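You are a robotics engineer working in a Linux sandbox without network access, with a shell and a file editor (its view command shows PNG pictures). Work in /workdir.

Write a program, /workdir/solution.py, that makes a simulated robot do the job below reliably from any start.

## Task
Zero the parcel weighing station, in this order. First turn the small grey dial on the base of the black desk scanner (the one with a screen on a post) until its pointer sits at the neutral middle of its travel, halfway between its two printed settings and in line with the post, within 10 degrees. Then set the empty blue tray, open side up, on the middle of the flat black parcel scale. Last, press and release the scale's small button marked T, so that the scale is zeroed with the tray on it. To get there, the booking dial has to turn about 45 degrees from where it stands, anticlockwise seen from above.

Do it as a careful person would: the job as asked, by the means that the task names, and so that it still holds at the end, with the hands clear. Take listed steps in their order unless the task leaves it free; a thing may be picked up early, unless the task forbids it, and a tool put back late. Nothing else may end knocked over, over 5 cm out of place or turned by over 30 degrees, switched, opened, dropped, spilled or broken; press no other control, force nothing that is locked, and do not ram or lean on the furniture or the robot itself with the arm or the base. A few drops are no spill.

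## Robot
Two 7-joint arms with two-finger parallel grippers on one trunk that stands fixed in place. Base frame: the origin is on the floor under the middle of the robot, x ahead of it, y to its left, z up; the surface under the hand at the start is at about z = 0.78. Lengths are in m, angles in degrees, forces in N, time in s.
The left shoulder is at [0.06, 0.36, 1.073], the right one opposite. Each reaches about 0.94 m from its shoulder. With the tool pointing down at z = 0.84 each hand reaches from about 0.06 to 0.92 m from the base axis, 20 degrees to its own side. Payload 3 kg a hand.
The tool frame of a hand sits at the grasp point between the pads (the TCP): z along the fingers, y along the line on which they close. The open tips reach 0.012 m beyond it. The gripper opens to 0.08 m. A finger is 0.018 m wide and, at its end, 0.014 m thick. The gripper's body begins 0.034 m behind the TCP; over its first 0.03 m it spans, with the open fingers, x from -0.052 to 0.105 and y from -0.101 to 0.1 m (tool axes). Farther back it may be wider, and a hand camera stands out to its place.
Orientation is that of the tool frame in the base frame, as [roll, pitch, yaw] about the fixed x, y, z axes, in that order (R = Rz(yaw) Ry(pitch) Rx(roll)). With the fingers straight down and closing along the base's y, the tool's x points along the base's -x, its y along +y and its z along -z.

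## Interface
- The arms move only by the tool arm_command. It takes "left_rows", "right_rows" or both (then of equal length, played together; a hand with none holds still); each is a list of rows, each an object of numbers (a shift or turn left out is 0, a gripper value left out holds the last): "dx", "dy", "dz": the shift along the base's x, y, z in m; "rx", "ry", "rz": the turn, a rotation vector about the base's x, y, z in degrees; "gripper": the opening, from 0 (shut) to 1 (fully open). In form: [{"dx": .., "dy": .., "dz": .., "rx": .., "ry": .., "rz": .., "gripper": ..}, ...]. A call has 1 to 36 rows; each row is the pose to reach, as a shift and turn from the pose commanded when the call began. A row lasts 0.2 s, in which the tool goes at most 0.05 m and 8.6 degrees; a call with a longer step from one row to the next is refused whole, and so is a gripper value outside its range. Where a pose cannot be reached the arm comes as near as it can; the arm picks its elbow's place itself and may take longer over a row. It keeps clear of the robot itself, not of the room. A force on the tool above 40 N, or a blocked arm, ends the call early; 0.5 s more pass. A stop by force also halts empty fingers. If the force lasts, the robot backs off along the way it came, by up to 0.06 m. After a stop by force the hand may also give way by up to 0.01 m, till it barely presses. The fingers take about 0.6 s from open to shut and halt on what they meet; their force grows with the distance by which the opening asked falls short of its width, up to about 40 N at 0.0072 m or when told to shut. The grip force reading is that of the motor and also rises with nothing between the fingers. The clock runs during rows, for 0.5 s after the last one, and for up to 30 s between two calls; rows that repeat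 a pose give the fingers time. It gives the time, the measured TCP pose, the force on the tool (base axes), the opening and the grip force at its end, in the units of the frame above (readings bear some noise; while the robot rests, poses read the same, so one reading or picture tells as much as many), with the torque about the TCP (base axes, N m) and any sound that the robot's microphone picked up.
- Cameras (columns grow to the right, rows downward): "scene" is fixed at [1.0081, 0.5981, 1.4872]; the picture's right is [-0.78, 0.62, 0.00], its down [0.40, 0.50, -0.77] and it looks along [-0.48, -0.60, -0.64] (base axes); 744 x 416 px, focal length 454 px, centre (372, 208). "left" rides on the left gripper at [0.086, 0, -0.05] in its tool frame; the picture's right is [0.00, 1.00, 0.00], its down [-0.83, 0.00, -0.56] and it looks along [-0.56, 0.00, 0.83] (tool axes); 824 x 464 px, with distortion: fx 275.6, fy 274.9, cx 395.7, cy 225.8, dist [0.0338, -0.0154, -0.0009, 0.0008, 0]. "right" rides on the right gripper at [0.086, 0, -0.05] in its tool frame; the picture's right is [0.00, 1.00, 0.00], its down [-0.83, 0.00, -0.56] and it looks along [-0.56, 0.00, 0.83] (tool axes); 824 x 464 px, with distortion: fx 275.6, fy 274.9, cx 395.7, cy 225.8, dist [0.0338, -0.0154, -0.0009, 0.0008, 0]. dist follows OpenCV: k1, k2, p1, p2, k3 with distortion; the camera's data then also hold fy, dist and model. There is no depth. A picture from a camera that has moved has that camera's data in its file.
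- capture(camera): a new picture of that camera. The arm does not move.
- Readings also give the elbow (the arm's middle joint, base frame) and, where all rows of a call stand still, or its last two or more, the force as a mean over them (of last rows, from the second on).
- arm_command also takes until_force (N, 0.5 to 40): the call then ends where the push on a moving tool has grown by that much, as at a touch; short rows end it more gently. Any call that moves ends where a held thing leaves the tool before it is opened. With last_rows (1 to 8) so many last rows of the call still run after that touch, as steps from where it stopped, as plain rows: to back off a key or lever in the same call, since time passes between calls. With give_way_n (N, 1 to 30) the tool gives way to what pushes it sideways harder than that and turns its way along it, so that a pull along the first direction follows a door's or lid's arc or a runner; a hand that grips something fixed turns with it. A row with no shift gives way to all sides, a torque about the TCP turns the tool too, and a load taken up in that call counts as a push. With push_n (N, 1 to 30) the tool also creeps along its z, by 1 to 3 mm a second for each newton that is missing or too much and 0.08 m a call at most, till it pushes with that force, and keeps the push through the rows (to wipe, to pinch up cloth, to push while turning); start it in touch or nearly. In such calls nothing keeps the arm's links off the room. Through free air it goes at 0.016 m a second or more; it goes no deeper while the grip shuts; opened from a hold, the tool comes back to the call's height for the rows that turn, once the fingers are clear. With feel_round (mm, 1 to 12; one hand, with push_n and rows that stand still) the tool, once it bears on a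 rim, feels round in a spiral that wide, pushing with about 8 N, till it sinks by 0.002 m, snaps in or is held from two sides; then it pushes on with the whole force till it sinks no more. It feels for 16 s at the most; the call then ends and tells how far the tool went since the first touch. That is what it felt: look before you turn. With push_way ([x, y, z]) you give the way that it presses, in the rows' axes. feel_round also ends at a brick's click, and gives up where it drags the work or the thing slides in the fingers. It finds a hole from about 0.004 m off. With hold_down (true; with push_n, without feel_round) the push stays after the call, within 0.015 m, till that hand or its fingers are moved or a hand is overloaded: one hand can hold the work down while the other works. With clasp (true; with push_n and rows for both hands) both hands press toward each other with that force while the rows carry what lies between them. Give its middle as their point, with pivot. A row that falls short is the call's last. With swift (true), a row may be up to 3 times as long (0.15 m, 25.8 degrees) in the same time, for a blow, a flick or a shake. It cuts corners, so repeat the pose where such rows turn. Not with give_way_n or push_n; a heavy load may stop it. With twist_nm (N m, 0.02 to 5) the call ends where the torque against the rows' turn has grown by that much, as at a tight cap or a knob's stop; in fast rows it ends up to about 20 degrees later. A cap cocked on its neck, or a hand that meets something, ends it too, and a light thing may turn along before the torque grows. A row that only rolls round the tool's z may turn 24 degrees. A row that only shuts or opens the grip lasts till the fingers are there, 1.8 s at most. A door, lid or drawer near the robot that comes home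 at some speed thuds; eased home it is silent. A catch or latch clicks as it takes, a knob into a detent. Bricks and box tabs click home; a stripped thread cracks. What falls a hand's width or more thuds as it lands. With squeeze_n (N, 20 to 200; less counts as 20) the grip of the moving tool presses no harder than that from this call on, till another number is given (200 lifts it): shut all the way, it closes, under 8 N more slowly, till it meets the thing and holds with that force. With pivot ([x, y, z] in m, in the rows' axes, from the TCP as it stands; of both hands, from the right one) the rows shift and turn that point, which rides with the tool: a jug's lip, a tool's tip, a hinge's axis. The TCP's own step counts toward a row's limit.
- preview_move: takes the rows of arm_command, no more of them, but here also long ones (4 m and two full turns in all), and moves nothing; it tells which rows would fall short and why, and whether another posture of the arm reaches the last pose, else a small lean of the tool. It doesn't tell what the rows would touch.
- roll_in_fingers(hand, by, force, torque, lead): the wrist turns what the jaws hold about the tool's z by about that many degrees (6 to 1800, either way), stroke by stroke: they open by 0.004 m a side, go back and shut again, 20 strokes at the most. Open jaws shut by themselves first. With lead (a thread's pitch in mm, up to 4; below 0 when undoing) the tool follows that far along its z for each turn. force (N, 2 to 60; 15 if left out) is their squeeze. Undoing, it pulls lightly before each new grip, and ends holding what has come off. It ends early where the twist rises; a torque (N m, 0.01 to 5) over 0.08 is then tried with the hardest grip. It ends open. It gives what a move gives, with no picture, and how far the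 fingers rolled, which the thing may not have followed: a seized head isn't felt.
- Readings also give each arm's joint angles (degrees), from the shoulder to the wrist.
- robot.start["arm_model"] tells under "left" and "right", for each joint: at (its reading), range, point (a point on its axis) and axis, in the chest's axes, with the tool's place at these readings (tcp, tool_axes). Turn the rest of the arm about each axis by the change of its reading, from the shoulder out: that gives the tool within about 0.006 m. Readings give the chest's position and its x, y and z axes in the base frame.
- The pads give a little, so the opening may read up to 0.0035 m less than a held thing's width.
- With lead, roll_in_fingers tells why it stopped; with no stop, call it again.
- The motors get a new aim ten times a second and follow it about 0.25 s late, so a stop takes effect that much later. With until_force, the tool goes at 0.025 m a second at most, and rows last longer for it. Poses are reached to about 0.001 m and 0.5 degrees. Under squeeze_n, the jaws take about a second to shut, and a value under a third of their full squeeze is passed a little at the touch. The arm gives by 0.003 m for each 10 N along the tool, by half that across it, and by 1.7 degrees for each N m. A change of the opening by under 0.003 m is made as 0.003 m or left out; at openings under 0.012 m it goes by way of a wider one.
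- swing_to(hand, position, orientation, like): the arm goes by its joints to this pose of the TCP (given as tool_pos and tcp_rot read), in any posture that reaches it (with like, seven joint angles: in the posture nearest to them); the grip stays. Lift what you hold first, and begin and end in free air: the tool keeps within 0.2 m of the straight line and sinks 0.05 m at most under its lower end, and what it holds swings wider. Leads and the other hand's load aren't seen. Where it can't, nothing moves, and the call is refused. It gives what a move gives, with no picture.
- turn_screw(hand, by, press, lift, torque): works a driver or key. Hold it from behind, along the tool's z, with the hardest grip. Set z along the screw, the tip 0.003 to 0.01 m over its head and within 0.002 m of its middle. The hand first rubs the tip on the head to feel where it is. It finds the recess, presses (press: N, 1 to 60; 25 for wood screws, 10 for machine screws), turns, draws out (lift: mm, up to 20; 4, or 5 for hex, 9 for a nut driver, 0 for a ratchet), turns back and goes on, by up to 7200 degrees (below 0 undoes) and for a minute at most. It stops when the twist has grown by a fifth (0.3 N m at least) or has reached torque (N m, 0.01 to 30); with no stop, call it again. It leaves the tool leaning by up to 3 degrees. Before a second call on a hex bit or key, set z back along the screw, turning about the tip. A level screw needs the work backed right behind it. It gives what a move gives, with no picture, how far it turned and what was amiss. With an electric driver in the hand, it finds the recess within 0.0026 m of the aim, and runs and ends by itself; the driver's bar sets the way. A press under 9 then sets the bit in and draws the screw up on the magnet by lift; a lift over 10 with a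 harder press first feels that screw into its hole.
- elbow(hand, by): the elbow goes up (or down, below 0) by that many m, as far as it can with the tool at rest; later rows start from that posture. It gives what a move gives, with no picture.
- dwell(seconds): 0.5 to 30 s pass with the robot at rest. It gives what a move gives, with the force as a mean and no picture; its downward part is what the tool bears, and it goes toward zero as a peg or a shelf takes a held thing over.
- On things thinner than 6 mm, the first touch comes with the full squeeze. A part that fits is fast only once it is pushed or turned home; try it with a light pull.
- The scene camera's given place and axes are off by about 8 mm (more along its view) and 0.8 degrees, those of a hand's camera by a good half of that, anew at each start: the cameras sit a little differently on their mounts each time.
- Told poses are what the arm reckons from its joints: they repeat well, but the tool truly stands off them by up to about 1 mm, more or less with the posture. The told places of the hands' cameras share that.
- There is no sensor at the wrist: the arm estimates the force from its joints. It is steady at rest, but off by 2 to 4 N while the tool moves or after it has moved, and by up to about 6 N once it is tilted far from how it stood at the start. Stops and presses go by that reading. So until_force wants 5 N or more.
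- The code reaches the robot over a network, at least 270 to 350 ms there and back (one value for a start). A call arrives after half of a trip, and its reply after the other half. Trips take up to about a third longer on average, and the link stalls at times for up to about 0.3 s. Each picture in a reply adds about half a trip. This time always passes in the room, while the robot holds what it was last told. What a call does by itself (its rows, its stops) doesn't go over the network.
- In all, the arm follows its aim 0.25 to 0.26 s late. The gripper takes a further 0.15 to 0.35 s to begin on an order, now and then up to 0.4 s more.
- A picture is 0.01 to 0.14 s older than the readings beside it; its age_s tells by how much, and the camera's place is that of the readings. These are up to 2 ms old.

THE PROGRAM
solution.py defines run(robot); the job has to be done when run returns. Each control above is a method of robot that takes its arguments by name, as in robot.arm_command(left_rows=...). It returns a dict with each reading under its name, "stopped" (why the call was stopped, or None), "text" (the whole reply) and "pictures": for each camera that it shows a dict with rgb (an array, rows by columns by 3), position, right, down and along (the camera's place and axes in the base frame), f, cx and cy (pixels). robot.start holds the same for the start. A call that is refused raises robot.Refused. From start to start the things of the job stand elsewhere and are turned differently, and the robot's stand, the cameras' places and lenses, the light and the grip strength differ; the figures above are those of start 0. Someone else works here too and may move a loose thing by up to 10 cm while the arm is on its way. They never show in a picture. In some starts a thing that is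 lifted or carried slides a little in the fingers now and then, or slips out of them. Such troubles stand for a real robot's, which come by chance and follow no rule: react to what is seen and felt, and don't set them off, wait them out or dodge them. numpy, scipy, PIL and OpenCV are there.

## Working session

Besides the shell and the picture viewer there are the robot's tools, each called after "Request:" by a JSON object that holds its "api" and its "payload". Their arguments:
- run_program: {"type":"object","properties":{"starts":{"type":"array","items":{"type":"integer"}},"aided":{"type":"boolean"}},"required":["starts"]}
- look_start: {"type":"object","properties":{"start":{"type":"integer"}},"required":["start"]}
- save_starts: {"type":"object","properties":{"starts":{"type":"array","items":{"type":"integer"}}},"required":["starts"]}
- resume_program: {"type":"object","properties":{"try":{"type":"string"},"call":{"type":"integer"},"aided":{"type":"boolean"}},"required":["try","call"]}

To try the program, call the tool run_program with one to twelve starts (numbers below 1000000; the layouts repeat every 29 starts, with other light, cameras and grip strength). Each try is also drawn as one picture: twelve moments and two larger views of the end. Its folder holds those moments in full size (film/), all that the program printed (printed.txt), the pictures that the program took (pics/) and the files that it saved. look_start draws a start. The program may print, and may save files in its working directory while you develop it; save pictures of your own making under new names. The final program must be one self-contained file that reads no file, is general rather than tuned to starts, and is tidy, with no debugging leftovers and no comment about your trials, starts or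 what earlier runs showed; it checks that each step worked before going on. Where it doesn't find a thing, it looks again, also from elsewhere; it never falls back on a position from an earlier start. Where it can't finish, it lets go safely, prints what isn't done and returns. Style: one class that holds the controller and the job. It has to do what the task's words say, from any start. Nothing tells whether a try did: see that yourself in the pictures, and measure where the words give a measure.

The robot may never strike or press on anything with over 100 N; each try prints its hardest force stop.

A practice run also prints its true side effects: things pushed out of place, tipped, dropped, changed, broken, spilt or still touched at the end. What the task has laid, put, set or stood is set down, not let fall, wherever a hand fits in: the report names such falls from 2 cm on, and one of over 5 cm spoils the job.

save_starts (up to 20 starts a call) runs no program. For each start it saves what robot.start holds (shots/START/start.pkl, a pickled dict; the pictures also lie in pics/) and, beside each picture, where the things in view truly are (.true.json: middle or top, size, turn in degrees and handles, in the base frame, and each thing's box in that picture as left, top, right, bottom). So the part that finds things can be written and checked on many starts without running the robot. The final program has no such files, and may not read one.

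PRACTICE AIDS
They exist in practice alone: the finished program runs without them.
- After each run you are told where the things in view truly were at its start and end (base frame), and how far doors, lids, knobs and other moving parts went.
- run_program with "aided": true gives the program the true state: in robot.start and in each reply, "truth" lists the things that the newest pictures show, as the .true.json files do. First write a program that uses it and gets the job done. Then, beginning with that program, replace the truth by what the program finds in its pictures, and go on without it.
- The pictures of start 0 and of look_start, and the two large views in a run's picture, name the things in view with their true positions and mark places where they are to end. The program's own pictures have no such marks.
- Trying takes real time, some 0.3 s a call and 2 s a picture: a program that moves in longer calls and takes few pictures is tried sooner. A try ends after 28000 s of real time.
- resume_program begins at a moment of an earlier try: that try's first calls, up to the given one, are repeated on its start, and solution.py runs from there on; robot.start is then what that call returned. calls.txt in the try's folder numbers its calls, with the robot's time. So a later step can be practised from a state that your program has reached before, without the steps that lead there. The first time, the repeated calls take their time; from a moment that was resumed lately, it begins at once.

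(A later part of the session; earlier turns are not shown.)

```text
truly, at the end (base frame, m): booking dial middle [0.965, 0.18, 0.819], turned to -2.1 degrees (shut -45.0, open 45.0); weighing tray middle [0.74, 0.182, 0.823], turned 90.0 degrees; parcel scale pan top [0.738, 0.18, 0.808], turned -90.0 degrees; parcel scale tare button middle [0.605, 0.099, 0.809], slid to -0.0 (shut 0.0, open 0.002); parcel scale middle [0.72, 0.18, 0.794], turned -90.0 degrees; rubber stamp middle [0.72, -0.03, 0.819], turned -90.0 degrees; delivery card middle [0.58, -0.06, 0.78], turned -90.0 degrees; stained parcel middle [0.39, 0.0, 0.832], turned -90.0 degrees; mailing bag middle [0.615, 0.441, 0.793], turned -164.0 degrees; printer power switch middle [0.897, -0.02, 0.859], turned to -12.0 degrees (shut -12.0, open 12.0); desk scanner middle [0.889, 0.18, 1.032], turned -90.0 degrees; ink pad middle [0.693, -0.16, 0.787], turned -90.0 degrees; clear key middle [0.975, 0.085, 0.813], slid to -0.0 (shut 0.0, open 0.003); print key middle [0.898, -0.1, 0.858], slid to -0.0 (shut 0.0, open 0.003); ink pad lid middle [0.766, -0.16, 0.784], turned to 178.0 degrees (shut 0.0, open 178.0); scanner power switch middle [0.975, 0.275, 0.814], turned to -12.0 degrees (shut -12.0, open 12.0)
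truly, parts that move: booking dial turns from -45 (shut) to 45 (open) degrees: 45 at the start, -2.1 to 45 on the way, -2.1 at the end; parcel scale tare button slides from 0 (shut) to 2 (open) mm: -0 at the start, -0 to 1.5 on the way, -0 at the end; ink pad lid turns from 0 (shut) to 178 (open) degrees: 178 at the start, 178 to 178 on the way, 178 at the end; print key slides from 0 (shut) to 3 (open) mm: -0 at the start, -0 to -0 on the way, -0 at the end; scanner trigger slides from 0 (shut) to 4 (open) mm: -0 at the start, -0 to -0 on the way, -0 at the end; printer lid latch slides from 0 (shut) to 6 (open) mm: -0 at the start, -0 to -0 on the way, -0 at the end; printer power switch turns from -12 (shut) to 12 (open) degrees: -12 at the start, -12 to -12 on the way, -12 at the end; scanner power switch turns from -12 (shut) to 12 (open) degrees: -12 at the start, -12 to -12 on the way, -12 at the end
The dial's pointer is 1.6 degrees from its middle.
The tray is 1 mm from the middle of the scale, and the display reads 0 g.

start 765432: the program ran to its end; ended at 129 s after 72 calls; force stops 0; side effects: none; picture: runs/038_start765432/film.png
truly, at the start (base frame, m): booking dial middle [0.915, 0.18, 0.819], turned to 45.0 degrees (shut -45.0, open 45.0); weighing tray middle [0.321, -0.264, 0.795], turned 4.0 degrees; parcel scale pan top [0.688, 0.18, 0.808], turned -90.0 degrees; parcel scale tare button middle [0.555, 0.099, 0.809], slid to -0.0 (shut 0.0, open 0.002); parcel scale middle [0.67, 0.18, 0.794], turned -90.0 degrees; mailing bag middle [0.565, 0.441, 0.793], turned -164.0 degrees; ink pad middle [0.644, -0.16, 0.787], turned -90.0 degrees; delivery card middle [0.53, -0.06, 0.78], turned -90.0 degrees; desk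 scanner middle [0.839, 0.18, 1.032], turned -90.0 degrees; rubber stamp middle [0.67, -0.03, 0.819], turned -90.0 degrees; ink pad lid middle [0.716, -0.16, 0.784], turned to 178.0 degrees (shut 0.0, open 178.0); stained parcel middle [0.34, 0.0, 0.832], turned -90.0 degrees; mailing bag middle [0.829, 0.433, 0.796], turned -104.0 degrees; print key middle [0.848, -0.1, 0.858], slid to -0.0 (shut 0.0, open 0.003); scanner power switch middle [0.924, 0.275, 0.814], turned to -12.0 degrees (shut -12.0, open 12.0); printer power switch middle [0.847, -0.02, 0.859], turned to -12.0 degrees (shut -12.0, open 12.0)
truly, at the end (base frame, m): booking dial middle [0.915, 0.18, 0.819], turned to 1.2 degrees (shut -45.0, open 45.0); weighing tray middle [0.688, 0.179, 0.823], turned -89.0 degrees; parcel scale pan top [0.688, 0.18, 0.808], turned -90.0 degrees; parcel scale tare button middle [0.555, 0.099, 0.809], slid to -0.0 (shut 0.0, open 0.002); parcel scale middle [0.67, 0.18, 0.794], turned -90.0 degrees; rubber stamp middle [0.67, -0.03, 0.819], turned -90.0 degrees; delivery card middle [0.53, -0.06, 0.78], turned -90.0 degrees; stained parcel middle [0.34, 0.0, 0.832], turned -90.0 degrees; mailing bag middle [0.565, 0.441, 0.793], turned -164.0 degrees; printer power switch middle [0.847, -0.02, 0.859], turned to -12.0 degrees (shut -12.0, open 12.0); desk scanner middle [0.839, 0.18, 1.032], turned -90.0 degrees; ink pad middle [0.644, -0.16, 0.787], turned -90.0 degrees; clear key middle [0.925, 0.085, 0.813], slid to -0.0 (shut 0.0, open 0.003); print key middle [0.848, -0.1, 0.858], slid to -0.0 (shut 0.0, open 0.003); scanner power switch middle [0.924, 0.275, 0.814], turned to -12.0 degrees (shut -12.0, open 12.0); ink pad lid middle [0.716, -0.16, 0.784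], turned to 178.0 degrees (shut 0.0, open 178.0)
truly, parts that move: booking dial turns from -45 (shut) to 45 (open) degrees: 45 at the start, 1.2 to 45 on the way, 1.2 at the end; parcel scale tare button slides from 0 (shut) to 2 (open) mm: -0 at the start, -0 to 1.5 on the way, -0 at the end; ink pad lid turns from 0 (shut) to 178 (open) degrees: 178 at the start, 178 to 178 on the way, 178 at the end; print key slides from 0 (shut) to 3 (open) mm: -0 at the start, -0 to -0 on the way, -0 at the end; scanner power switch turns from -12 (shut) to 12 (open) degrees: -12 at the start, -12 to -12 on the way, -12 at the end; printer power switch turns from -12 (shut) to 12 (open) degrees: -12 at the start, -12 to -12 on the way, -12 at the end; clear key slides from 0 (shut) to 3 (open) mm: -0 at the start, -0 to -0 on the way, -0 at the end; printer lid latch slides from 0 (shut) to 6 (open) mm: -0 at the start, -0 to -0 on the way, -0 at the end
The dial's pointer is -0.7 degrees from its middle.
The tray is 2 mm from the middle of the scale, and the display reads 0 g.

start 942480: the program ran to its end; ended at 127 s after 70 calls; force stops 0; side effects: none; picture: runs/038_start942480/film.png
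truly, at the start (base frame, m): booking dial middle [0.915, 0.18, 0.819], turned to 45.0 degrees (shut -45.0, open 45.0); weighing tray middle [0.329, -0.169, 0.795], turned 7.0 degrees; parcel scale pan top [0.688, 0.18, 0.808], turned -90.0 degrees; parcel scale tare button middle [0.555, 0.099, 0.809], slid to -0.0 (shut 0.0, open 0.002); parcel scale middle [0.67, 0.18, 0.794], turned -90.0 degrees; mailing bag middle [0.565, 0.441, 0.793], turned -164.0 degrees; rubber stamp middle [0.67, -0.03, 0.819], turned -90.0 degrees; desk scanner middle [0.839, 0.18, 1.032], turned -90.0 degrees; ink pad middle [0.643, -0.16, 0.787], turned -90.0 degrees; delivery card middle [0.53, -0.06, 0.78], turned -90.0 degrees; print key middle [0.848, -0.1, 0.858], slid to -0.0 (shut 0.0, open 0.003); printer power switch middle [0.847, -0.02, 0.859], turned to -12.0 degrees (shut -12.0, open 12.0); ink pad lid middle [0.716, -0.16, 0.784], turned to 178.0 degrees (shut 0.0, open 178.0); mailing bag middle [0.829, 0.432, 0.796], turned -104.0 degrees; printer lid latch middle [0.883, -0.105, 0.864], slid to -0.0 (shut 0.0, open 0.006); scanner power switch middle [0.925, 0.275, 0.814], turned to -12.0 degrees (shut -12.0, open 12.0)
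truly, at the end (base frame, m): booking dial middle [0.915, 0.18, 0.819], turned to -0.9 degrees (shut -45.0, open 45.0); weighing tray middle [0.689, 0.182, 0.823], turned -90.0 degrees; parcel scale pan top [0.688, 0.18, 0.808], turned -90.0 degrees; parcel scale tare button middle [0.555, 0.099, 0.809], slid to -0.0 (shut 0.0, open 0.002); parcel scale middle [0.67, 0.18, 0.794], turned -90.0 degrees; rubber stamp middle [0.67, -0.03, 0.819], turned -90.0 degrees; delivery card middle [0.53, -0.06, 0.78], turned -90.0 degrees; stained parcel middle [0.34, 0.0, 0.832], turned -90.0 degrees; mailing bag middle [0.565, 0.441, 0.793], turned -164.0 degrees; printer power switch middle [0.847, -0.02, 0.859], turned to -12.0 degrees (shut -12.0, open 12.0); desk scanner middle [0.839, 0.18, 1.032], turned -90.0 degrees; ink pad middle [0.643, -0.16, 0.787], turned -90.0 degrees; clear key middle [0.925, 0.085, 0.813], slid to -0.0 (shut 0.0, open 0.003); print key middle [0.848, -0.1, 0.858], slid to -0.0 (shut 0.0, open 0.003); scanner power switch middle [0.925, 0.275, 0.814], turned to -12.0 degrees (shut -12.0, open 12.0); ink pad lid middle [0.716, -0.16, 0.784], turned to 178.0 degrees (shut 0.0, open 178.0)
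truly, parts that move: booking dial turns from -45 (shut) to 45 (open) degrees: 45 at the start, -1.3 to 45 on the way, -0.9 at the end; parcel scale tare button slides from 0 (shut) to 2 (open) mm: -0 at the start, -0 to 1.4 on the way, -0 at the end; print key slides from 0 (shut) to 3 (open) mm: -0 at the start, -0 to -0 on the way, -0 at the end; printer power switch turns from -12 (shut) to 12 (open) degrees: -12 at the start, -12 to -12 on the way, -12 at the end; ink pad lid turns from 0 (shut) to 178 (open) degrees: 178 at the start, 178 to 178 on the way, 178 at the end; printer lid latch slides from 0 (shut) to 6 (open) mm: -0 at the start, -0 to -0 on the way, -0 at the end; scanner power switch turns from -12 (shut) to 12 (open) degrees: -12 at the start, -12 to -12 on the way, -12 at the end; clear key slides from 0 (shut) to 3 (open) mm: -0 at the start, -0 to -0 on the way, -0 at the end
The dial's pointer is 0.9 degrees from its middle.
The tray is 0 mm from the middle of the scale, and the display reads 0 g.
```

```bash
cd /workdir && python - <<'E'
from PIL import Image, ImageDraw
import glob
W,H=200,113
S=[167,168,169,170,171,2718,46656,123457,390625,524287,765432,942480]
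fs=[sorted(glob.glob(f"runs/038_start{s}/pics/*_left.png"))[-1] for s in S]
fs+=sorted(glob.glob("runs/038_start170/pics/*_left.png"))[-5:-2]+[sorted(glob.glob("runs/038_start390625/pics/*_left.png"))[i] for i in (-7,-5,-3)]
im=Image.new("RGB",(W*6,H*3))
for i,f in enumerate(fs):
    p=Image.open(f).convert("RGB").crop((170,100,170+495,100+279)).resize((W,H))
    ImageDraw.Draw(p).text((4,4),f[14:-9].replace("/pics",""),fill=(255,255,0))
    im.paste(p,((i%6)*W,(i//6)*H))
im.save("dev/m038.png")
E
md5sum solution.py runs/038_start942480/solution.py
```

```text
b2ded8553236f2dbb315b69b02b3185b  solution.py
b2ded8553236f2dbb315b69b02b3185b  runs/038_start942480/solution.py
```

View /workdir/dev/m038.png

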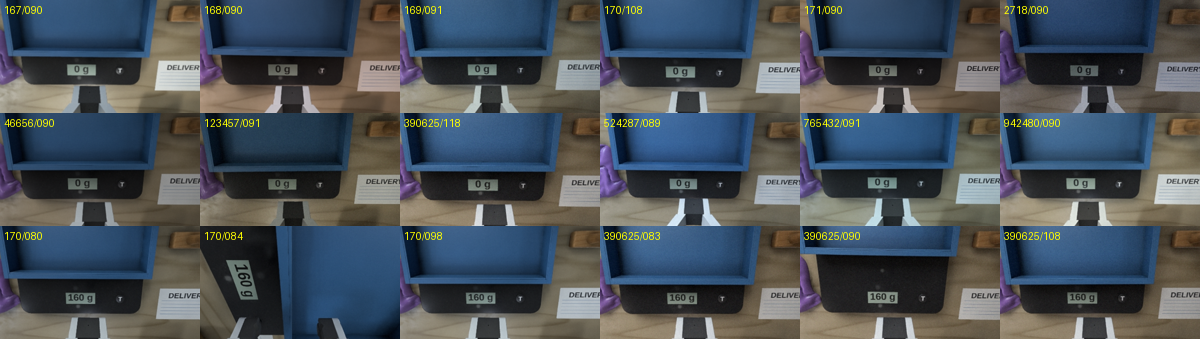

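```bash
cd /workdir && md5sum solution.py && python3 -c "import ast,sys; t=ast.parse(open('solution.py').read()); print([ (type(n).__name__, getattr(n,'name','')) for n in t.body if isinstance(n,(ast.ClassDef,ast.FunctionDef))])" && grep -nE "open\(|truth|pickle|imwrite|\.save\(" solution.py; echo "grep rc=$?"
```

```text
b2ded8553236f2dbb315b69b02b3185b  solution.py
[('ClassDef', 'WeighingStation'), ('FunctionDef', 'run')]
grep rc=1
```

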